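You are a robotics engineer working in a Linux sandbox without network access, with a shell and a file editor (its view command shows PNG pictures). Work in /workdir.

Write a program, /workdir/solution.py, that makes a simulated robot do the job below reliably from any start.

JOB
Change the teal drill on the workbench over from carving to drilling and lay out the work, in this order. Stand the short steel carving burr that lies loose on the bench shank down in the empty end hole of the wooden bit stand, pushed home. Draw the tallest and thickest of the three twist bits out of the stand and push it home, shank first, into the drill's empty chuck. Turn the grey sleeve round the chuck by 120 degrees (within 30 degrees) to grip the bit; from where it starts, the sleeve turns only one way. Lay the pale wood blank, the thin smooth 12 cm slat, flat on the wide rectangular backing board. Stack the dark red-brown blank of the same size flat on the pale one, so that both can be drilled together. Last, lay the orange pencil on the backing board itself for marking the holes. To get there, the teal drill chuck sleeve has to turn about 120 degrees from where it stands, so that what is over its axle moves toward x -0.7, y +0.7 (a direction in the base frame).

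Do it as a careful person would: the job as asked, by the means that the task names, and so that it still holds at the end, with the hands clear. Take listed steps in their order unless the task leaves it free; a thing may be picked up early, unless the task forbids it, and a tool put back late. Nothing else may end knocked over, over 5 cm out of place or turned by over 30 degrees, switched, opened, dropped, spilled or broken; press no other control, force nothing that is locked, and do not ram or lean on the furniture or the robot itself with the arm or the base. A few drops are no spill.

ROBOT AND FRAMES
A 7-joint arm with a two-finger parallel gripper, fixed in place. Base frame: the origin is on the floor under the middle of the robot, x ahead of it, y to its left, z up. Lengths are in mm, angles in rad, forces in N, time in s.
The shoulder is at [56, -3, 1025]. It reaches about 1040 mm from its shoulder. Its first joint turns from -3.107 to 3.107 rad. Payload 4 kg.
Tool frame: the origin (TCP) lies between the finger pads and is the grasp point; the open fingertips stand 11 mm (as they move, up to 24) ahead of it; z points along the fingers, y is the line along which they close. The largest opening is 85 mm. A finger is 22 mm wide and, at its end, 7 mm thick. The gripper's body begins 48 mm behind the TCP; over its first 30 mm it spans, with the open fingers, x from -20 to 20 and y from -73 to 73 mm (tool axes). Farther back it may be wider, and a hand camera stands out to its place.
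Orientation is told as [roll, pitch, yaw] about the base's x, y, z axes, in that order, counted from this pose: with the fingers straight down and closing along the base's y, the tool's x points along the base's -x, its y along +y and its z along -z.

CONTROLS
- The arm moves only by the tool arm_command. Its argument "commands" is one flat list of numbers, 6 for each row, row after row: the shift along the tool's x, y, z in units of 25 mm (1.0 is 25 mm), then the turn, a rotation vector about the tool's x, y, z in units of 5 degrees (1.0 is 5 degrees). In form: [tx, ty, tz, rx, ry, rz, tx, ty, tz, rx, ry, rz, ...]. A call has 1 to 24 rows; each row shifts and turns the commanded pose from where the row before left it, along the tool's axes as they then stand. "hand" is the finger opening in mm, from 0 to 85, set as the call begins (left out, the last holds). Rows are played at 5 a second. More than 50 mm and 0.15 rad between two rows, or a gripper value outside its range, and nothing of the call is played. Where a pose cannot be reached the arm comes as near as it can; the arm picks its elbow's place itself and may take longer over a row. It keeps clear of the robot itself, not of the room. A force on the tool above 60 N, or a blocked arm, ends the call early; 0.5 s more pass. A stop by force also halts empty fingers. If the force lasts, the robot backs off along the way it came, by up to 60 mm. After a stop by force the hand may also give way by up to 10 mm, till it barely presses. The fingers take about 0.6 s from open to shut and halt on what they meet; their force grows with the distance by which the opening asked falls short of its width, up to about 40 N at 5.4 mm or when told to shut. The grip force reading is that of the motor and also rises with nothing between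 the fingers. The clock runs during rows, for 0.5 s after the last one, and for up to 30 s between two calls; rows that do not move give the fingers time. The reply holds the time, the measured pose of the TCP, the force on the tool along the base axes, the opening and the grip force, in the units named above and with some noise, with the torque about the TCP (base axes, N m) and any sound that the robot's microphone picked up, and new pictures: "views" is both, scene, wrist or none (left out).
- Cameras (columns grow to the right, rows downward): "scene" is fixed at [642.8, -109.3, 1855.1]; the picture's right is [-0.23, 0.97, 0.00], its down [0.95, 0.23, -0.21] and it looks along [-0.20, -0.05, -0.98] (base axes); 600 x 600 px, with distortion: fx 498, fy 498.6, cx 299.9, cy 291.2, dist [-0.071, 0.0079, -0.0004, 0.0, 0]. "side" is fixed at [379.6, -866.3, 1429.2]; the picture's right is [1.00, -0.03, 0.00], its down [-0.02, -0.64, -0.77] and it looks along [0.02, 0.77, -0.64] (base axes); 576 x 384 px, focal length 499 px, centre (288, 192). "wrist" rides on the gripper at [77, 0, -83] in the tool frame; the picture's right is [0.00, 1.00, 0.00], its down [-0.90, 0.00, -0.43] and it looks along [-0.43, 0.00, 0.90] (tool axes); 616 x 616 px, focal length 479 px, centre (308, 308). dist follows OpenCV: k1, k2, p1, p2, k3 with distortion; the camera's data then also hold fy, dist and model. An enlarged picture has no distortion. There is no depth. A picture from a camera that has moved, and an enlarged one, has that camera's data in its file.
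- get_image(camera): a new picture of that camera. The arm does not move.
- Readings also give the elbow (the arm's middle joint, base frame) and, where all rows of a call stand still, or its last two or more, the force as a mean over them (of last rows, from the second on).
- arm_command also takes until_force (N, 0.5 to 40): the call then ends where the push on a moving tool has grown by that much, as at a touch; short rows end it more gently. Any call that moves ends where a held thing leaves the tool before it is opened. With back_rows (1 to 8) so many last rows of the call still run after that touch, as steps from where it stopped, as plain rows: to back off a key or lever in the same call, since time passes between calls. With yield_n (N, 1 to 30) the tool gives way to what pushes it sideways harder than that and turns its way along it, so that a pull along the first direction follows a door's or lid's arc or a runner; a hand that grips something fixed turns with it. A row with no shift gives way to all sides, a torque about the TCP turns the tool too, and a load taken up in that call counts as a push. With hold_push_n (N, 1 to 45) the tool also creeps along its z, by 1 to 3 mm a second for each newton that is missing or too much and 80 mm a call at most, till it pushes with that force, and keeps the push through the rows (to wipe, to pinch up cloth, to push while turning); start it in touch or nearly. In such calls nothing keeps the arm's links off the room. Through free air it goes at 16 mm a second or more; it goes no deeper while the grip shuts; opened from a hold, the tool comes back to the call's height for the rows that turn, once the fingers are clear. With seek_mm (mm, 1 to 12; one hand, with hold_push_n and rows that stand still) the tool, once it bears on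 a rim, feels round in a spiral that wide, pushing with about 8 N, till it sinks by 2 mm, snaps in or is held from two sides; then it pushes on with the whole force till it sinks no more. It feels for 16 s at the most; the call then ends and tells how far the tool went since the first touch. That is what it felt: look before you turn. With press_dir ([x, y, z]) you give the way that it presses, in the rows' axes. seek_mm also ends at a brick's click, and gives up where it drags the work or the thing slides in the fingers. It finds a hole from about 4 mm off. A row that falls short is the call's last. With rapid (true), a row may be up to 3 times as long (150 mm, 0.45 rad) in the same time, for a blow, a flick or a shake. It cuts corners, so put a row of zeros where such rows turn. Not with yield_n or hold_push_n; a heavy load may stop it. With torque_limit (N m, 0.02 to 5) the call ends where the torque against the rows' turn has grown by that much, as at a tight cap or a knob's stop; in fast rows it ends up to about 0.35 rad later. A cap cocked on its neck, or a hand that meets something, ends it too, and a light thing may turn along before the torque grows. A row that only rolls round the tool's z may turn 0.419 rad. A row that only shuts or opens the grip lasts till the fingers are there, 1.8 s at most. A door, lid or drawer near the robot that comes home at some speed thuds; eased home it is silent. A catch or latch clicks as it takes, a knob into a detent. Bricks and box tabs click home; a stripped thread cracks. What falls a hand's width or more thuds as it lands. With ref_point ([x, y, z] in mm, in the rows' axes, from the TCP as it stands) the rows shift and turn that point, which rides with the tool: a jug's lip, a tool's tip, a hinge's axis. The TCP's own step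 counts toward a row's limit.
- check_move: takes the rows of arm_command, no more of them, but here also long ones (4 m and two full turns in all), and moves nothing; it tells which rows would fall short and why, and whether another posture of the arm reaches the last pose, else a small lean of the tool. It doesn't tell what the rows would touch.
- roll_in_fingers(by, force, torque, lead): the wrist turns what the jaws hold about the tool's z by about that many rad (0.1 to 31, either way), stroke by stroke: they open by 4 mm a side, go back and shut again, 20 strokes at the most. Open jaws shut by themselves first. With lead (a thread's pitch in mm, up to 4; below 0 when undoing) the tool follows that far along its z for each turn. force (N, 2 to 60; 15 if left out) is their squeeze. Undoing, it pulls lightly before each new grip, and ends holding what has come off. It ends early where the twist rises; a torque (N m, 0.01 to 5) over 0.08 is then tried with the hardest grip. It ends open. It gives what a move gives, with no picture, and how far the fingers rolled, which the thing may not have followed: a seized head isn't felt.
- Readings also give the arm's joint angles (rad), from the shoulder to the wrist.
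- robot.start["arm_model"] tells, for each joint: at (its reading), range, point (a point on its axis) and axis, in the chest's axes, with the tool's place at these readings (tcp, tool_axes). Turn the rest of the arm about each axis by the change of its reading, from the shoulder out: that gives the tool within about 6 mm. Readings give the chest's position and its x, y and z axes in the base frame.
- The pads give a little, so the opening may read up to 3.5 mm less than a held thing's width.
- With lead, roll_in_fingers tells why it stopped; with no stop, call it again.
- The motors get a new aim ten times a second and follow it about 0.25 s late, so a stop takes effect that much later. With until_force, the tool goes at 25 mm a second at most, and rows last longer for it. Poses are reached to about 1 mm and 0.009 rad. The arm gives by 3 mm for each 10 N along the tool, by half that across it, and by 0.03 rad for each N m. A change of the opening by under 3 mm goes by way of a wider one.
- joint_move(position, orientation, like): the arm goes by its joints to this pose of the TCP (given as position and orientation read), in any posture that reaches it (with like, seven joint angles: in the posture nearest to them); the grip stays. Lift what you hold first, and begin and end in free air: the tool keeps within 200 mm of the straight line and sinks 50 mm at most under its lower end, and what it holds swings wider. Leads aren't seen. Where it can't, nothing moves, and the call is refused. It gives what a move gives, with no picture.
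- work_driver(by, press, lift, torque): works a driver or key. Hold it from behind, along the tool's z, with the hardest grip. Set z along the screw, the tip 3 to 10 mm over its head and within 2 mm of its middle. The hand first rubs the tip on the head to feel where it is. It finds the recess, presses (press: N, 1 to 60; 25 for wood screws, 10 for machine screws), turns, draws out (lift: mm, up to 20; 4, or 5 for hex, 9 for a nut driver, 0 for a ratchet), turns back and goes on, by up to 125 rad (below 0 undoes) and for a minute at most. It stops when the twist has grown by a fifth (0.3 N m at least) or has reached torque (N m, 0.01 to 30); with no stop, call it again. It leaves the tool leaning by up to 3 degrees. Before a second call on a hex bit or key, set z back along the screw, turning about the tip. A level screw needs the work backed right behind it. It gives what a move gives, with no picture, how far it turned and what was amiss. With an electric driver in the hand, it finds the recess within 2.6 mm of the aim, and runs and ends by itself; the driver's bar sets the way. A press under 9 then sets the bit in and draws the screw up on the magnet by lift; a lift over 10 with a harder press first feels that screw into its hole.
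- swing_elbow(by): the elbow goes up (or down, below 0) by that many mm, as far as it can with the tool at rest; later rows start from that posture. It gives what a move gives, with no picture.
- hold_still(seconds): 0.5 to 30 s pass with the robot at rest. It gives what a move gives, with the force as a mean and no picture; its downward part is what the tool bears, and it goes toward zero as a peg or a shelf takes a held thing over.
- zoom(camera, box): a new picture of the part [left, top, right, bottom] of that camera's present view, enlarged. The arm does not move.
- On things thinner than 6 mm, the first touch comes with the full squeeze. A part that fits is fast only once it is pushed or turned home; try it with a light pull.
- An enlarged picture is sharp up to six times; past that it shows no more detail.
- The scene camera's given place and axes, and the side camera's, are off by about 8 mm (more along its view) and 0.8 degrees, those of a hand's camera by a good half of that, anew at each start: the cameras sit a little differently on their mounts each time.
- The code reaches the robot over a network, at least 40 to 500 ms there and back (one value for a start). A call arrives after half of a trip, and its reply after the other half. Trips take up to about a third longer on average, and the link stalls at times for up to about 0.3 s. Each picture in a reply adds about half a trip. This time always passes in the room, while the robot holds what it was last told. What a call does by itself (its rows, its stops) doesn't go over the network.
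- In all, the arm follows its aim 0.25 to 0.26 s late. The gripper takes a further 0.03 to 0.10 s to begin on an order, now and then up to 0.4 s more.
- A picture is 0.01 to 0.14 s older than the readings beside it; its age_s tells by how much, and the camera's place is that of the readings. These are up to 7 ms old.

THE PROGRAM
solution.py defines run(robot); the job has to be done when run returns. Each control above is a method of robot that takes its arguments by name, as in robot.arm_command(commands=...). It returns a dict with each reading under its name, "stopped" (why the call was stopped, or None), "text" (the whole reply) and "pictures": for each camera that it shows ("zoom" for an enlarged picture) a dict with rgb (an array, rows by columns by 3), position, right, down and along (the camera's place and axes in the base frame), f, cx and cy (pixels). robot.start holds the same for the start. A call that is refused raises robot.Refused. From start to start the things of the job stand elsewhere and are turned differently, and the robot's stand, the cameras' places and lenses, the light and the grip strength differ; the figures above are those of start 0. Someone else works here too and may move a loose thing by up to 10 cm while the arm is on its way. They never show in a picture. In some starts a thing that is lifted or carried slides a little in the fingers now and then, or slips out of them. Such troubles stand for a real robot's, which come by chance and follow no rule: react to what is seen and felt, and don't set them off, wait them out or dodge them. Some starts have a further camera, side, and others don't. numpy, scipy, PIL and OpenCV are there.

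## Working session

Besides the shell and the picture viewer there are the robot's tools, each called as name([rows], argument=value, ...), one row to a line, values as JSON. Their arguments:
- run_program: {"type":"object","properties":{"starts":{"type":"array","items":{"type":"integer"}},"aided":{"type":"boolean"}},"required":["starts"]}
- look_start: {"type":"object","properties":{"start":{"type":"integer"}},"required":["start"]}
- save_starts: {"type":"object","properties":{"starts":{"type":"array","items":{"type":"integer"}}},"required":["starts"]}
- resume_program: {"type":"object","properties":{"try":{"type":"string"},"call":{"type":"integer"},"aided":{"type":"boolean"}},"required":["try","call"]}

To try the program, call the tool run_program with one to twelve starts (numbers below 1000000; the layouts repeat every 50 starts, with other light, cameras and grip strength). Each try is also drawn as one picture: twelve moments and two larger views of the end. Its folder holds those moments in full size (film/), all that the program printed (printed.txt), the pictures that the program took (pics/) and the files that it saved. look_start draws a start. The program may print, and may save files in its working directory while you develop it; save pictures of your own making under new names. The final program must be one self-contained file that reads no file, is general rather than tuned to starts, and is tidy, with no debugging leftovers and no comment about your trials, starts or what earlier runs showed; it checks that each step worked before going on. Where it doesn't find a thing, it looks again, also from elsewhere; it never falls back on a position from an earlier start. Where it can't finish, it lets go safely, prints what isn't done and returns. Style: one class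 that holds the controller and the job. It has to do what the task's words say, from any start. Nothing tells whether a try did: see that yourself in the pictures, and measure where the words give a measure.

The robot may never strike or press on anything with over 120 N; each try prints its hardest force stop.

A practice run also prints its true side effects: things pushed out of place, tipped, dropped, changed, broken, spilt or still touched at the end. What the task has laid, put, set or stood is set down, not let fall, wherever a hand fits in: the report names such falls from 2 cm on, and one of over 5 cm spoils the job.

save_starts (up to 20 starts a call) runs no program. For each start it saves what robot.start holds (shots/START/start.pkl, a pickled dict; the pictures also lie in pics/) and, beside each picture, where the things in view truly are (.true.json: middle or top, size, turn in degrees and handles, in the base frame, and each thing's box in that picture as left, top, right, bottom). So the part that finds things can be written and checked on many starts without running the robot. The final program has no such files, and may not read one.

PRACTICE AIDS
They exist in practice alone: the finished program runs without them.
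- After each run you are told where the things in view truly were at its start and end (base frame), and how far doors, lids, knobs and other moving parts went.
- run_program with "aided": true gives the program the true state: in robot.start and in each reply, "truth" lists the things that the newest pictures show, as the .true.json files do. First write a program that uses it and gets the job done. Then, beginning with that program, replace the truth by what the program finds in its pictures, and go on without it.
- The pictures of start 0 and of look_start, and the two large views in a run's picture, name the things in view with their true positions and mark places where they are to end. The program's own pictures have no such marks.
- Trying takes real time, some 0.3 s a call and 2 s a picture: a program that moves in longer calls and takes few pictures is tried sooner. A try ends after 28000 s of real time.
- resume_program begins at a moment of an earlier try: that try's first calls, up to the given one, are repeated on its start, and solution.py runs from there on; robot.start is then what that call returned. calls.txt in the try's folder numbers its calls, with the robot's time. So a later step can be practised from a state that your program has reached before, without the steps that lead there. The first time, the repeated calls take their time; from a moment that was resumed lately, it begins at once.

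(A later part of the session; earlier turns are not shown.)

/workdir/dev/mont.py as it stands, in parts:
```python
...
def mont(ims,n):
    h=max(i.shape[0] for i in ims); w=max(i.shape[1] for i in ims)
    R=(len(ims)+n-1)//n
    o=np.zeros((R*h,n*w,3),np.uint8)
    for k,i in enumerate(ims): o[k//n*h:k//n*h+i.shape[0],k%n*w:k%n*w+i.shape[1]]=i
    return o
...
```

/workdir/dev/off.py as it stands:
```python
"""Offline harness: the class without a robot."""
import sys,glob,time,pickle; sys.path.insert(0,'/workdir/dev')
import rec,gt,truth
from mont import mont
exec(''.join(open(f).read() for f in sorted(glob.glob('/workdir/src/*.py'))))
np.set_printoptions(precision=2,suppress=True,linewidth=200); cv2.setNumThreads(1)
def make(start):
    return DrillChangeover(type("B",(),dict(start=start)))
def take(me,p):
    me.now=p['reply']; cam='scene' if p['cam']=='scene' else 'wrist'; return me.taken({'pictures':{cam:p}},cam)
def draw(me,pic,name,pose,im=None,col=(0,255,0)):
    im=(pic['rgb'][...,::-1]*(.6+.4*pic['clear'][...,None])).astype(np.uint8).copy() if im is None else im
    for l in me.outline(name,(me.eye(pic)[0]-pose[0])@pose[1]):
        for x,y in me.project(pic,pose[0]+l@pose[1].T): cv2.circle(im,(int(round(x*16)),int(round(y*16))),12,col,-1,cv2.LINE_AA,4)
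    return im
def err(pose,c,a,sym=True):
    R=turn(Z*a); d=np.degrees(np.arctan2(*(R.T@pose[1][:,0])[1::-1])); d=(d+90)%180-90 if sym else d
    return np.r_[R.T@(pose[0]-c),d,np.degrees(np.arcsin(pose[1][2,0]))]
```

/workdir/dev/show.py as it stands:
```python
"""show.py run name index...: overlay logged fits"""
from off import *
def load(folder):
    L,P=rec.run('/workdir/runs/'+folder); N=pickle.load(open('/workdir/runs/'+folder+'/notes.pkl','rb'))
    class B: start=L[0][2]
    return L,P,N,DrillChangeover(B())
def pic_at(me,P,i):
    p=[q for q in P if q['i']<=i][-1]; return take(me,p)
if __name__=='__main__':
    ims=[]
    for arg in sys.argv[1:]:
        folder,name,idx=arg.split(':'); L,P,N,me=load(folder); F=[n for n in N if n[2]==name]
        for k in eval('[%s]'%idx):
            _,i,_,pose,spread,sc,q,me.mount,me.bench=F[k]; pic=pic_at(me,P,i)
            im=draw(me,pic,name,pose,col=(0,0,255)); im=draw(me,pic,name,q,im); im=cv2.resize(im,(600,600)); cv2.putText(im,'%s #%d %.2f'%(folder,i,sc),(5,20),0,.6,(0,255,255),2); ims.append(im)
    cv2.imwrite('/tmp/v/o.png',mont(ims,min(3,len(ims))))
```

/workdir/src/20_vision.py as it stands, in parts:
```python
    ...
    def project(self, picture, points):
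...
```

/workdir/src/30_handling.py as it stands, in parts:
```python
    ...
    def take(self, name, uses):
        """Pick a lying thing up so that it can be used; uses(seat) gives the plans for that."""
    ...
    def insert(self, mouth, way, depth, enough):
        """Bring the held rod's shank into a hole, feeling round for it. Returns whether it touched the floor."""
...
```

run_program(starts=[8,10,11,12,15], aided=true)

```text
start 8: the program ran to its end; ended at 813 s after 483 calls; force stops 0; side effects: none; picture: runs/016_start8/film.png
truly, at the start (base frame, mm): carving burr middle [90.0, -354.0, 803.0], turned 28.0 degrees; fourth stand hole top [188.0, -430.0, 808.0], turned -90.0 degrees; thick drill bit middle [216.0, -430.0, 857.0], turned 180.0 degrees; teal drill chuck mouth top [54.0, -554.0, 835.0], turned 89.0 degrees; teal drill chuck sleeve middle [41.0, -554.0, 835.0], turned to 0.0 degrees (shut 0.0, open 240.0); pale wood blank middle [532.0, -407.0, 809.0], turned -135.0 degrees; backing board top [500.0, -560.0, 822.0], turned -90.0 degrees; dark wood blank middle [653.0, -263.0, 809.0], turned -89.0 degrees; orange pencil middle [701.0, -400.0, 803.0], turned -145.0 degrees; medium drill bit middle [244.0, -430.0, 852.0], turned -180.0 degrees; thin drill bit middle [272.0, -430.0, 847.0], turned 180.0 degrees; wooden bit stand middle [230.0, -430.0, 817.0], turned 180.0 degrees; teal drill chuck middle [51.0, -554.0, 835.0], turned to 0.0 degrees (shut 0.0, open 360.0); teal drill middle [-97.0, -630.0, 827.0], turned 0.0 degrees; teal drill direction switch middle [-130.0, -596.0, 827.0], slid to -0.0 (shut 0.0, open 6.0)
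truly, at the end (base frame, mm): carving burr middle [90.0, -354.0, 803.0], turned 28.0 degrees; fourth stand hole top [188.0, -430.0, 808.0], turned -90.0 degrees; thick drill bit middle [216.0, -430.0, 857.0], turned 180.0 degrees; teal drill chuck mouth top [54.0, -554.0, 835.0], turned 89.0 degrees; teal drill chuck sleeve middle [41.0, -554.0, 835.0], turned to 0.0 degrees (shut 0.0, open 240.0); pale wood blank middle [402.0, -540.0, 831.0], turned -180.0 degrees; backing board top [500.0, -560.0, 822.0], turned -90.0 degrees; dark wood blank middle [363.0, -387.0, 822.0], turned 126.0 degrees; orange pencil middle [701.0, -400.0, 803.0], turned -145.0 degrees; teal drill middle [-97.0, -630.0, 827.0], turned 0.0 degrees; quench tin middle [-305.0, -520.0, 848.0], turned -90.0 degrees; teal drill direction switch middle [-130.0, -596.0, 827.0], slid to -0.0 (shut 0.0, open 6.0); teal drill chuck middle [51.0, -554.0, 835.0], turned to 0.0 degrees (shut 0.0, open 360.0); teal drill trigger middle [-137.0, -618.0, 828.0], slid to -0.0 (shut 0.0, open 9.0); teal drill lock button middle [-173.0, -642.0, 848.0], slid to -0.0 (shut 0.0, open 4.0); water jug middle [-470.0, -535.0, 872.0], turned -180.0 degrees
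truly, parts that move: teal drill chuck sleeve turns from 0 (shut) to 240 (open) degrees: 0 at the start, 0 to 0 on the way, 0 at the end; teal drill chuck turns from 0 (shut) to 360 (open) degrees: 0 at the start, 0 to 0 on the way, 0 at the end; teal drill direction switch slides from 0 (shut) to 6 (open) mm: -0 at the start, -0 to -0 on the way, -0 at the end; teal drill trigger slides from 0 (shut) to 9 (open) mm: -0 at the start, -0 to -0 on the way, -0 at the end; teal drill lock button slides from 0 (shut) to 4 (open) mm: -0 at the start, -0 to -0 on the way, -0 at the end; vice screw bar turns from -2700 (shut) to 1350 (open) degrees: 0 at the start, 0 to 0 on the way, 0 at the end; vice jaw slides from -30 (shut) to 15 (open) mm: 0 at the start, 0 to 0 on the way, 0 at the end; left bench drawer slides from 0 (shut) to 360 (open) mm: 0 at the start, 0 to 0 on the way, 0 at the end
lay_pale: the pale blank slipped out of the fingers
stack_dark: the dark blank slipped out of the fingers
stack_dark: 'NoneType' object is not subscriptable
stack_dark: the dark blank is nowhere to be seen
stack_dark: the dark blank is nowhere to be seen
stack_dark: the dark blank is nowhere to be seen
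stack_dark: the dark blank is nowhere to be seen
Not done: stack the dark blank on the pale one; lay the pencil on the board
calls 484 cpu 57

start 10: the program ran to its end; ended at 975 s after 453 calls; force stops 0; side effects: blank was dropped, not set down; orange pencil was dropped, not set down; orange pencil was let fall 16 cm into its place; picture: runs/016_start10/film.png
truly, at the start (base frame, mm): carving burr middle [40.0, -404.0, 803.0], turned 28.0 degrees; fourth stand hole top [138.0, -480.0, 808.0], turned -90.0 degrees; thick drill bit middle [166.0, -480.0, 857.0], turned 180.0 degrees; teal drill chuck mouth top [4.0, -604.0, 835.0], turned 89.0 degrees; teal drill chuck sleeve middle [-9.0, -604.0, 835.0], turned to 0.0 degrees (shut 0.0, open 240.0); pale wood blank middle [446.0, -415.0, 809.0], turned -109.0 degrees; backing board top [450.0, -610.0, 822.0], turned -90.0 degrees; dark wood blank middle [642.0, -298.0, 809.0], turned 152.0 degrees; orange pencil middle [590.0, -487.0, 803.0], turned 6.0 degrees; medium drill bit middle [194.0, -480.0, 852.0], turned -180.0 degrees; teal drill chuck middle [1.0, -604.0, 835.0], turned to 0.0 degrees (shut 0.0, open 360.0); wooden bit stand middle [180.0, -480.0, 817.0], turned 180.0 degrees; thin drill bit middle [222.0, -480.0, 847.0], turned 180.0 degrees; teal drill middle [-147.0, -680.0, 827.0], turned 0.0 degrees; teal drill direction switch middle [-180.0, -646.0, 827.0], slid to -0.0 (shut 0.0, open 6.0); teal drill trigger middle [-187.0, -668.0, 828.0], slid to -0.0 (shut 0.0, open 9.0)
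truly, at the end (base frame, mm): carving burr middle [40.0, -404.0, 803.0], turned 28.0 degrees; fourth stand hole top [138.0, -480.0, 808.0], turned -90.0 degrees; thick drill bit middle [166.0, -480.0, 857.0], turned 180.0 degrees; teal drill chuck mouth top [4.0, -604.0, 835.0], turned 89.0 degrees; teal drill chuck sleeve middle [-9.0, -604.0, 835.0], turned to 0.0 degrees (shut 0.0, open 240.0); pale wood blank middle [349.0, -610.0, 831.0], turned -180.0 degrees; backing board top [450.0, -610.0, 822.0], turned -90.0 degrees; dark wood blank middle [349.0, -610.0, 849.0], turned -179.0 degrees; orange pencil middle [484.0, -529.0, 803.0], turned 5.0 degrees; backing board middle [450.0, -610.0, 811.0], turned 180.0 degrees; wood paring middle [560.0, -715.0, 802.0], turned 10.0 degrees; sanding block middle [640.0, -780.0, 815.0], turned 180.0 degrees; medium drill bit middle [194.0, -480.0, 852.0], turned -180.0 degrees; wood paring middle [780.0, -560.0, 802.0], turned -30.0 degrees; left bench drawer middle [640.0, -482.0, 656.0], slid to 0.0 (shut 0.0, open 360.0); wooden bit stand middle [180.0, -480.0, 817.0], turned 180.0 degrees
truly, parts that move: teal drill chuck sleeve turns from 0 (shut) to 240 (open) degrees: 0 at the start, 0 to 0 on the way, 0 at the end; teal drill chuck turns from 0 (shut) to 360 (open) degrees: 0 at the start, 0 to 0 on the way, 0 at the end; teal drill direction switch slides from 0 (shut) to 6 (open) mm: -0 at the start, -0 to -0 on the way, -0 at the end; teal drill trigger slides from 0 (shut) to 9 (open) mm: -0 at the start, -0 to -0 on the way, -0 at the end; middle bench drawer slides from 0 (shut) to 360 (open) mm: 0 at the start, 0 to 0 on the way, 0 at the end; teal drill lock button slides from 0 (shut) to 4 (open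) mm: -0 at the start, -0 to -0 on the way, -0 at the end; left bench drawer slides from 0 (shut) to 360 (open) mm: 0 at the start, 0 to 0 on the way, 0 at the end; vice screw bar turns from -2700 (shut) to 1350 (open) degrees: 0 at the start, 0 to 0 on the way, 0 at the end
lay_pale: the pale blank slipped out of the fingers
stack_dark: the dark blank slipped out of the fingers
lay_pencil: the pencil is no longer where it was
lay_pencil: the pencil slipped out of the fingers
lay_pencil: the fingers met something beside the pencil
lay_pencil: the fingers met something beside the pencil
lay_pencil: the fingers met something beside the pencil
lay_pencil: the fingers met something beside the pencil
Not done: lay the pencil on the board
calls 454 cpu 74

start 11: the program ran to its end; ended at 789 s after 418 calls; force stops 0; side effects: blank was dropped, not set down; orange pencil was dropped, not set down; blank was dropped, not set down; picture: runs/016_start11/film.png
truly, at the start (base frame, mm): carving burr middle [40.0, -404.0, 803.0], turned 28.0 degrees; fourth stand hole top [138.0, -480.0, 808.0], turned -90.0 degrees; thick drill bit middle [166.0, -480.0, 857.0], turned 180.0 degrees; teal drill chuck mouth top [4.0, -604.0, 835.0], turned 89.0 degrees; teal drill chuck sleeve middle [-9.0, -604.0, 835.0], turned to 0.0 degrees (shut 0.0, open 240.0); pale wood blank middle [287.0, -329.0, 809.0], turned -141.0 degrees; backing board top [450.0, -610.0, 822.0], turned -90.0 degrees; dark wood blank middle [442.0, -398.0, 809.0], turned 175.0 degrees; orange pencil middle [582.0, -468.0, 803.0], turned 37.0 degrees; thin drill bit middle [222.0, -480.0, 847.0], turned 180.0 degrees; medium drill bit middle [194.0, -480.0, 852.0], turned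 -180.0 degrees
truly, at the end (base frame, mm): carving burr middle [40.0, -404.0, 803.0], turned 28.0 degrees; fourth stand hole top [138.0, -480.0, 808.0], turned -90.0 degrees; thick drill bit middle [166.0, -480.0, 857.0], turned 180.0 degrees; teal drill chuck mouth top [4.0, -604.0, 835.0], turned 89.0 degrees; teal drill chuck sleeve middle [-9.0, -604.0, 835.0], turned to 0.0 degrees (shut 0.0, open 240.0); pale wood blank middle [350.0, -610.0, 831.0], turned -180.0 degrees; backing board top [450.0, -610.0, 822.0], turned -90.0 degrees; dark wood blank middle [350.0, -609.0, 849.0], turned -180.0 degrees; orange pencil middle [519.0, -610.0, 825.0], turned 0.0 degrees; backing board middle [450.0, -610.0, 811.0], turned -180.0 degrees; wood paring middle [560.0, -715.0, 802.0], turned 10.0 degrees; sanding block middle [640.0, -780.0, 815.0], turned 180.0 degrees; thin drill bit middle [222.0, -480.0, 847.0], turned 180.0 degrees; medium drill bit middle [194.0, -480.0, 852.0], turned -180.0 degrees; open polish tin middle [490.0, -885.0, 814.0], turned -90.0 degrees; wood paring middle [210.0, -720.0, 802.0], turned -60.0 degrees
truly, parts that move: teal drill chuck sleeve turns from 0 (shut) to 240 (open) degrees: 0 at the start, 0 to 0 on the way, 0 at the end; teal drill chuck turns from 0 (shut) to 360 (open) degrees: 0 at the start, 0 to 0 on the way, 0 at the end; middle bench drawer slides from 0 (shut) to 360 (open) mm: 0 at the start, 0 to 0 on the way, 0 at the end; teal drill direction switch slides from 0 (shut) to 6 (open) mm: -0 at the start, -0 to -0 on the way, -0 at the end; teal drill trigger slides from 0 (shut) to 9 (open) mm: -0 at the start, -0 to -0 on the way, -0 at the end; teal drill lock button slides from 0 (shut) to 4 (open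) mm: -0 at the start, -0 to -0 on the way, -0 at the end; vice jaw slides from -30 (shut) to 15 (open) mm: 0 at the start, 0 to 0 on the way, 0 at the end; vice screw bar turns from -2700 (shut) to 1350 (open) degrees: 0 at the start, 0 to 0 on the way, 0 at the end
lay_pale: the pale blank slipped out of the fingers
lay_pale: the pale blank slipped out of the fingers
lay_pale: the pale blank slipped out of the fingers
stack_dark: the dark blank slipped out of the fingers
lay_pencil: the pencil slipped out of the fingers
The job is done.
calls 419 cpu 62

start 12: the program ran to its end; ended at 589 s after 313 calls; force stops 0; side effects: orange pencil was dropped, not set down; blank was dropped, not set down; blank was dropped, not set down; picture: runs/016_start12/film.png
truly, at the start (base frame, mm): carving burr middle [40.0, -404.0, 803.0], turned 28.0 degrees; fourth stand hole top [138.0, -480.0, 808.0], turned -90.0 degrees; thick drill bit middle [166.0, -480.0, 857.0], turned 180.0 degrees; teal drill chuck mouth top [4.0, -604.0, 835.0], turned 89.0 degrees; teal drill chuck sleeve middle [-9.0, -604.0, 835.0], turned to 0.0 degrees (shut 0.0, open 240.0); pale wood blank middle [358.0, -378.0, 809.0], turned -89.0 degrees; backing board top [450.0, -610.0, 822.0], turned -90.0 degrees; dark wood blank middle [655.0, -345.0, 809.0], turned -6.0 degrees; orange pencil middle [363.0, -484.0, 803.0], turned -179.0 degrees; wooden bit stand middle [180.0, -480.0, 817.0], turned 180.0 degrees
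truly, at the end (base frame, mm): carving burr middle [40.0, -404.0, 803.0], turned 28.0 degrees; fourth stand hole top [138.0, -480.0, 808.0], turned -90.0 degrees; thick drill bit middle [166.0, -480.0, 857.0], turned 180.0 degrees; teal drill chuck mouth top [4.0, -604.0, 835.0], turned 89.0 degrees; teal drill chuck sleeve middle [-9.0, -604.0, 835.0], turned to 0.0 degrees (shut 0.0, open 240.0); pale wood blank middle [350.0, -612.0, 831.0], turned 0.0 degrees; backing board top [450.0, -610.0, 822.0], turned -90.0 degrees; dark wood blank middle [353.0, -611.0, 849.0], turned 0.0 degrees; orange pencil middle [518.0, -615.0, 825.0], turned -20.0 degrees; backing board middle [450.0, -610.0, 811.0], turned 180.0 degrees; wood paring middle [560.0, -715.0, 802.0], turned 10.0 degrees; sanding block middle [640.0, -780.0, 815.0], turned 180.0 degrees; open polish tin middle [490.0, -885.0, 814.0], turned -90.0 degrees; wood paring middle [210.0, -720.0, 802.0], turned -60.0 degrees; wood paring middle [780.0, -560.0, 802.0], turned -30.0 degrees; wooden bit stand middle [180.0, -480.0, 817.0], turned 180.0 degrees
truly, parts that move: teal drill chuck sleeve turns from 0 (shut) to 240 (open) degrees: 0 at the start, 0 to 0 on the way, 0 at the end; teal drill chuck turns from 0 (shut) to 360 (open) degrees: 0 at the start, 0 to 0 on the way, 0 at the end; middle bench drawer slides from 0 (shut) to 360 (open) mm: 0 at the start, 0 to 0 on the way, 0 at the end; teal drill direction switch slides from 0 (shut) to 6 (open) mm: -0 at the start, -0 to -0 on the way, -0 at the end; teal drill trigger slides from 0 (shut) to 9 (open) mm: -0 at the start, -0 to -0 on the way, -0 at the end; teal drill lock button slides from 0 (shut) to 4 (open) mm: -0 at the start, -0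 to -0 on the way, -0 at the end; vice screw bar turns from -2700 (shut) to 1350 (open) degrees: 0 at the start, 0 to 0 on the way, 0 at the end; vice jaw slides from -30 (shut) to 15 (open) mm: 0 at the start, 0 to 0 on the way, 0 at the end
lay_pale: the pale blank slipped out of the fingers
stack_dark: the dark blank slipped out of the fingers
lay_pencil: the pencil slipped out of the fingers
The job is done.
calls 314 cpu 51

start 15: the program ran to its end; ended at 531 s after 314 calls; force stops 0; side effects: none; picture: runs/016_start15/film.png
truly, at the start (base frame, mm): carving burr middle [40.0, -354.0, 803.0], turned 28.0 degrees; fourth stand hole top [138.0, -430.0, 808.0], turned -90.0 degrees; thick drill bit middle [166.0, -430.0, 857.0], turned 180.0 degrees; teal drill chuck mouth top [4.0, -554.0, 835.0], turned 89.0 degrees; teal drill chuck sleeve middle [-9.0, -554.0, 835.0], turned to 0.0 degrees (shut 0.0, open 240.0); pale wood blank middle [175.0, -519.0, 809.0], turned 24.0 degrees; backing board top [450.0, -560.0, 822.0], turned -90.0 degrees; dark wood blank middle [275.0, -342.0, 809.0], turned -11.0 degrees; orange pencil middle [649.0, -436.0, 803.0], turned -88.0 degrees; medium drill bit middle [194.0, -430.0, 852.0], turned 180.0 degrees
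truly, at the end (base frame, mm): carving burr middle [40.0, -354.0, 803.0], turned 28.0 degrees; fourth stand hole top [138.0, -430.0, 808.0], turned -90.0 degrees; thick drill bit middle [166.0, -430.0, 857.0], turned 180.0 degrees; teal drill chuck mouth top [4.0, -554.0, 835.0], turned 89.0 degrees; teal drill chuck sleeve middle [-9.0, -554.0, 835.0], turned to 0.0 degrees (shut 0.0, open 240.0); pale wood blank middle [349.0, -559.0, 831.0], turned 0.0 degrees; backing board top [450.0, -560.0, 822.0], turned -90.0 degrees; dark wood blank middle [349.0, -559.0, 849.0], turned 0.0 degrees; orange pencil middle [502.0, -555.0, 825.0], turned 160.0 degrees; backing board middle [450.0, -560.0, 811.0], turned 180.0 degrees; wood paring middle [560.0, -665.0, 802.0], turned 10.0 degrees; sanding block middle [640.0, -730.0, 815.0], turned 180.0 degrees; open polish tin middle [490.0, -835.0, 814.0], turned -90.0 degrees; wood paring middle [210.0, -670.0, 802.0], turned -60.0 degrees; wood paring middle [780.0, -510.0, 802.0], turned -30.0 degrees; wooden bit stand middle [180.0, -430.0, 817.0], turned 180.0 degrees
truly, parts that move: teal drill chuck sleeve turns from 0 (shut) to 240 (open) degrees: 0 at the start, 0 to 0 on the way, 0 at the end; teal drill chuck turns from 0 (shut) to 360 (open) degrees: 0 at the start, 0 to 0 on the way, 0 at the end; teal drill direction switch slides from 0 (shut) to 6 (open) mm: -0 at the start, -0 to -0 on the way, -0 at the end; teal drill trigger slides from 0 (shut) to 9 (open) mm: -0 at the start, -0 to -0 on the way, -0 at the end; teal drill lock button slides from 0 (shut) to 4 (open) mm: -0 at the start, -0 to -0 on the way, -0 at the end; vice jaw slides from -30 (shut) to 15 (open) mm: 0 at the start, 0 to 0 on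 the way, 0 at the end; vice screw bar turns from -2700 (shut) to 1350 (open) degrees: 0 at the start, 0 to 0 on the way, 0 at the end; spring clamp arm turns from 0 (shut) to 42 (open) degrees: -0 at the start, -0 to -0 on the way, -0 at the end
lay_pale: the pale blank slipped out of the fingers
stack_dark: the dark blank slipped out of the fingers
lay_pencil: the pencil slipped out of the fingers
The job is done.
calls 314 cpu 53
```

```bash
cd /workdir; grep -A14 "NoneType" runs/016_start8/diag.txt | grep -E "File|Error" | cut -c1-120; grep -E "^(SETB|DROP|MEAS|WATCH|LOAD|  fit (pale|dark) blank [45])" runs/016_start11/diag.txt | cut -c1-150 | head -40; echo; grep -hE "^(MEASURED (pale|dark|pencil))" runs/016_*/diag.txt
```

```text
  File "solution.py", line 1238, in wrapped
  File "solution.py", line 1141, in stack_dark
  File "solution.py", line 967, in lay
  File "solution.py", line 957, in layings
  File "solution.py", line 63, in inverse
TypeError: 'NoneType' object is not subscriptable
MEASURED stand [0.3 0.2 0.4] (#59)
WATCH pale blank [0.1 0.2 0. ] yaw -0.5 tilt 0 (#72)
WATCH pale blank [-0.   0.4  0. ] yaw -0.4 tilt 0 (#74)
DROP pale blank [ 419.5 -569.   990.2]
SETBACK lay_pale the pale blank slipped out of the fingers
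  fit pale blank 5 (4.0, 4.0, 8.0, 12.0, 10.0, 2.0) 0.76 moved [-0.2 -0.1  0.2] [0.9 0.  0. ]
  fit pale blank 4 (1.0, 1.0, 2.2, 2.4, 2.0, 1.0) 0.70 moved [-0.2 -0.2 -0.1] [ 0.  -0.1  0.1]
MEASURED pale blank [0.5 0.2 0.1] yaw 0.3 tilt 0 (#122)
WATCH pale blank [0.8 0.4 0.1] yaw 0.3 tilt 0 (#128)
WATCH pale blank [1.  0.3 0.1] yaw 0.3 tilt 0 (#130)
SETBACK lay_pale the pale blank slipped out of the fingers
  fit pale blank 5 (4.0, 4.0, 8.0, 12.0, 10.0, 2.0) 0.77 moved [0.3 0.  0. ] [ 0.9  0.2 -0. ]
  fit pale blank 4 (1.0, 1.0, 2.2, 2.4, 2.0, 1.0) 0.71 moved [-0.3 -0.1 -0. ] [-0.  -0.3  0.1]
MEASURED pale blank [0.6 0.7 0. ] yaw -0.1 tilt 0 (#173)
WATCH pale blank [0.6 0.7 0. ] yaw -0.3 tilt 0 (#179)
WATCH pale blank [0.  0.6 0. ] yaw -0.2 tilt 0 (#181)
SETBACK lay_pale the pale blank slipped out of the fingers
  fit pale blank 5 (4.0, 4.0, 8.0, 12.0, 10.0, 2.0) 0.77 moved [-0.1 -0.  -0.1] [ 1.   0.1 -0. ]
  fit pale blank 4 (1.0, 1.0, 2.2, 2.4, 2.0, 1.0) 0.71 moved [ 0.  -0.2 -0.2] [0.  0.1 0. ]
MEASURED pale blank [ 0.5  0.6 -0.3] yaw 0.1 tilt 0 (#227)
WATCH pale blank [ 0.7  0.6 -0.3] yaw 0.2 tilt 0 (#232)
WATCH pale blank [ 0.8  0.4 -0.3] yaw 0.2 tilt 0 (#234)
LOAD pale blank was [ 0.6 -0.  -1.5] yaw 0.2 tilt 1 (#244) NOW [ 1.3  0.  -1.6] yaw -0.1 tilt 1 (#244)
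WATCH dark blank [-0.5 -0.2  0. ] yaw -0.0 tilt 0 (#261)
WATCH dark blank [-0.9 -0.   0. ] yaw -0.1 tilt 0 (#263)
DROP dark blank [ 378.9 -540.5  989.2]
SETBACK stack_dark the dark blank slipped out of the fingers
  fit dark blank 5 (4.0, 4.0, 8.0, 12.0, 10.0, 2.0) 0.80 moved [-0.  -0.7 -1.8] [ 1.3 -0.1  0.2]
  fit dark blank 4 (1.0, 1.0, 2.2, 2.4, 2.0, 1.0) 0.77 moved [0.1 0.1 0. ] [-0.4  0.3 -0. ]
MEASURED dark blank [-0.1 -0.3 -0.5] yaw 0.1 tilt 0 (#301)
WATCH dark blank [ 0.3 -0.3 -0.5] yaw 0.3 tilt 0 (#308)
WATCH dark blank [-0.1 -0.6 -0.5] yaw 0.2 tilt 0 (#310)
LOAD dark blank was [-0.4 -0.2  0.2] yaw 0.4 tilt 1 (#325) NOW [ 0.  -0.5 -1.1] yaw 0.5 tilt 1 (#325)
WATCH pencil [ 9.  -0.2  0.5] yaw 0.1 tilt 0 (#346)
WATCH pencil [ 9.  -0.3  0.5] yaw 0.1 tilt 0 (#348)
DROP pencil [ 440.9 -541.8  988.9]
SETBACK lay_pencil the pencil slipped out of the fingers
MEASURED pencil [-8.9 -0.   1. ] yaw 0.4 tilt 180 (#392)
WATCH pencil [-9.3  0.   1. ] yaw 0.2 tilt 180 (#399)
WATCH pencil [-9.4  0.2  1. ] yaw 0.2 tilt 180 (#401)

MEASURED pale blank [-0.5  0.6 -0.5] yaw 0.1 tilt 0 (#114)
MEASURED dark blank [-0.4 -0.  -0.5] yaw -0.2 tilt 180 (#187)
MEASURED pencil [-9.7 -0.   1.3] yaw 0.2 tilt 0 (#267)
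MEASURED pencil [-10.1  -0.6   0.6] yaw -0.2 tilt 0 (#319)
MEASURED pencil [9.9 0.4 0.8] yaw -0.4 tilt 0 (#362)
MEASURED pencil [9.8 0.5 0.5] yaw -0.4 tilt 0 (#405)
MEASURED pencil [-9.7 -0.4  1.1] yaw -0.5 tilt 0 (#446)
MEASURED pale blank [0.5 0.2 0.1] yaw 0.3 tilt 0 (#122)
MEASURED pale blank [0.6 0.7 0. ] yaw -0.1 tilt 0 (#173)
MEASURED pale blank [ 0.5  0.6 -0.3] yaw 0.1 tilt 0 (#227)
MEASURED dark blank [-0.1 -0.3 -0.5] yaw 0.1 tilt 0 (#301)
MEASURED pencil [-8.9 -0.   1. ] yaw 0.4 tilt 180 (#392)
MEASURED pale blank [-0.7  0.2 -0.2] yaw 0.4 tilt 0 (#121)
MEASURED dark blank [-0.3 -0.8 -0.4] yaw -0.2 tilt 180 (#191)
MEASURED pencil [ 9.  -0.6  1. ] yaw -0.0 tilt 180 (#287)
MEASURED pale blank [-0.1 -0.  -0. ] yaw -0.3 tilt 0 (#124)
MEASURED dark blank [-0.7  0.4 -0.4] yaw -0.3 tilt 0 (#198)
MEASURED pencil [-8.9  0.2  1. ] yaw -0.4 tilt 21 (#288)
MEASURED pale blank [ 0.2  0.7 -0.2] yaw -0.1 tilt 0 (#118)
MEASURED dark blank [-0.9  0.1 -0.6] yaw -0.4 tilt 180 (#191)
```

```bash
cd /workdir; grep -B7 "SETBACK lay_pale" runs/016_start11/diag.txt | cut -c1-175 | tail -17; echo; grep -B14 "NoneType' object is not subscriptable$" runs/016_start8/diag.txt | grep -v "^ *File\|^    " | cut -c1-175 | head -30; sed -n '/^DROP dark/,/NoneType/p' runs/016_start8/diag.txt | grep -E "^(SETB|DROP|MEAS|WATCH|LOAD|FOUND|find)|left" | cut -c1-170
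```

```text
   #130 get_image {'camera': 'wrist'}
  fit pale blank 1 (0.5, 1.5, 1.0, 0.0, 0.0, 1.5) 0.74 moved [ 0.3 -0.1 -0.3] [ 0. -0. -0.]
WATCH pale blank [1.  0.3 0.1] yaw 0.3 tilt 0 (#130)
   #131 249.6 arm_c  [434.1, -584.4, 849.3] F[0.7, 0.6, -0.9] T[0.01, 0.01, -0.02] w59.0/0.1  
   #132 250.5 arm_c {'until_force': 3.0} [434.1, -584.6, 844.9] F[-0.3, 0.2, -0.5] T[0.02, -0.02, -0.03] w59.0/0.0  
   #133 252.3 arm_c {'hand': 0.0} [434.2, -584.6, 845.4] F[-0.19, 0.05, 0.31] T[-0.03, 0.01, -0.04] w44.8/44.3  
   #134 254.4 arm_c  [433.1, -586.2, 895.7] F[-0.4, 0.6, -0.6] T[0.0, -0.02, -0.01] w0.0/35.5 stopped in row 5: the held thing left the tool; the commande 
SETBACK lay_pale the pale blank slipped out of the fingers
--
WATCH pale blank [0.  0.6 0. ] yaw -0.2 tilt 0 (#181)
   #182 353.7 arm_c  [434.3, -585.1, 847.6] F[0.4, -0.8, 0.9] T[0.0, -0.01, 0.03] w59.2/0.1  
   #183 354.7 arm_c  [435.0, -586.0, 848.5] F[0.3, -0.2, 0.0] T[0.0, -0.02, 0.02] w59.2/0.1  
   #184 355.6 arm_c {'until_force': 3.0} [434.6, -585.8, 844.7] F[-0.2, 1.0, 0.9] T[0.0, -0.02, -0.01] w59.2/0.1  
   #185 357.2 arm_c {'hand': 0.0} [434.5, -585.6, 844.9] F[-0.19, 0.11, 0.21] T[-0.03, -0.04, 0.02] w45.4/43.3  
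   #186 358.9 arm_c  [434.6, -586.2, 895.1] F[0.8, 0.0, 0.6] T[0.01, -0.01, -0.01] w36.0/2.7  
   #187 360.0 arm_c  [429.0, -577.9, 906.2] F[0.2, 0.0, -3.7] T[0.02, 0.03, -0.01] w0.0/35.1 stopped in row 2: the held thing left the tool; the commande 
SETBACK lay_pale the pale blank slipped out of the fingers

   #203 351.8 arm_c  [360.6, -377.6, 872.3] F[0.0, 0.1, -0.7] T[0.0, -0.02, -0.01] w44.7/39.9  
find pale blank
   #204 353.8 arm_c  [362.1, -379.4, 989.2] F[0.7, -0.1, 0.3] T[-0.02, -0.02, -0.03] w0.1/29.5 stopped in row 4: the held thing left the tool; the commande 
   #205 356.2 joint  [459.4, -5.9, 1130.8] F[0.1, -0.5, 0.6] T[0.0, -0.05, 0.0] w0.1/29.6  
   #206 357.1 arm_c {'until_force': 7.0} [459.7, -6.3, 1131.2] F[0.08, -0.02, -0.55] T[-0.01, -0.02, 0.02] w0.1/30.1  
   #207 get_image {'camera': 'scene'}
  search pale blank scene [(1.05, [387.0, -543.0]), (0.32, [606.0, -522.0]), (0.32, [606.0, -612.0]), (0.28, [-123.0, 62.0])] 1s
   #208 361.8 joint  [412.1, -521.4, 1009.7] F[-0.7, 0.0, -0.1] T[-0.01, -0.04, -0.01] w0.1/29.7  
   #209 362.6 arm_c {'until_force': 7.0} [412.4, -521.1, 1010.0] F[0.09, 0.05, -0.19] T[-0.01, 0.04, 0.05] w0.1/30.2  
   #210 364.6 arm_c {'hand': 85.0} [412.0, -521.4, 1009.5] F[-0.26, -0.06, -0.1] T[0.01, -0.01, -0.01] w84.9/0.1  
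   #211 get_image {'camera': 'wrist'}
  search pale blank wrist [(0.57, [401.0, -541.0]), (0.29, [260.0, -619.0]), (0.24, [539.0, -520.0]), (0.23, [383.0, -601.0])] 0s
  fit pale blank 1 (5.0, 4.0, 0.0, 0.0, 0.0, 3.0) 0.79 moved [-0.1  0.   0. ] [0. 0. 0.]
FOUND pale blank [ 402.1 -540.3  840. ] [ 0.1 -0.3  0. ] yaw 0.0 tilt 0 (#211)
SETBACK stack_dark 'NoneType' object is not subscriptable
--
TypeError: 'NoneType' object is not subscriptable
DROP dark blank [ 438.3 -503.3  988.6]
SETBACK stack_dark the dark blank slipped out of the fingers
find dark blank
FOUND dark blank [ 360.2 -378.9  819.1] [-0.7  0.6  1.1] yaw 0.2 tilt 180 (#168)
MEASURED dark blank [-0.9  0.1 -0.6] yaw -0.4 tilt 180 (#191)
WATCH dark blank [-1.   0.  -0.6] yaw -0.3 tilt 180 (#197)
WATCH dark blank [-1.5  0.1 -0.6] yaw -0.4 tilt 180 (#199)
find pale blank
   #204 353.8 arm_c  [362.1, -379.4, 989.2] F[0.7, -0.1, 0.3] T[-0.02, -0.02, -0.03] w0.1/29.5 stopped in row 4: the held thing left the tool; the commande 
FOUND pale blank [ 402.1 -540.3  840. ] [ 0.1 -0.3  0. ] yaw 0.0 tilt 0 (#211)
SETBACK stack_dark 'NoneType' object is not subscriptable
```

```bash
cd /workdir/dev; cat > /tmp/a.py <<'E'
import sys; sys.path.insert(0,'/workdir/dev')
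from show import *
L,P,N,me=load('016_start8'); me.mount,me.bench=N[-1][-2:]
c=np.array([363,-387,822.]); ims=[]
for p in P:
    if p['i']>211 and p['cam']!='zoom' and not p['file'].endswith('zoom.png'):
        pic=take(me,p); u=me.project(pic,c)
        if (u>60).all() and (u<550).all(): ims.append((p['i'],cv2.resize(pic['rgb'][...,::-1],(480,480))))
print([i for i,_ in ims])
cv2.imwrite('/tmp/v/o.png',mont([m for _,m in ims[:6]],3))
L=pickle.load(open('/workdir/runs/015_start13/log.pkl','rb'))
print([(i,t['centre']) for i,(n,k,r) in enumerate(L) for t in r.get('truth',[]) if t['name']=='thin drill bit'][-40::8])
E
OMP_NUM_THREADS=1 python3 /tmp/a.py; sed -n '/NoneType/,$p' ../runs/016_start8/diag.txt | grep -E "search" | head -12 | cut -c1-150
```

```text
[215, 218, 222, 226, 241, 245, 253, 283, 286, 290, 294, 298, 309, 313, 321, 351, 354, 358, 362, 366, 377, 381, 389, 419, 422, 426, 430, 434, 445, 449, 457]
[(484, [272.0, -475.0, 847.0]), (492, [271.0, -473.0, 847.0]), (500, [271.0, -473.0, 847.0]), (508, [271.0, -473.0, 847.0]), (526, [271.0, -473.0, 847.0])]
  search dark blank wrist [(0.19, [229.0, -431.0])] 0s
  search dark blank scene [(0.19, [210.0, -435.0])] 1s
  search dark blank scene [(0.2, [219.0, -438.0]), (0.17, [366.0, -999.0])] 1s
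  search dark blank wrist [] 0s
  search dark blank wrist [(0.22, [221.0, -433.0]), (0.16, [359.0, -388.0])] 0s
  search dark blank wrist [] 0s
  search dark blank wrist [(0.24, [365.0, -386.0])] 0s
  search dark blank wrist [(0.18, [229.0, -414.0])] 0s
  search dark blank wrist [] 0s
  search dark blank wrist [(0.17, [349.0, -375.0])] 0s
  search dark blank wrist [] 0s
  search dark blank wrist [] 0s
```

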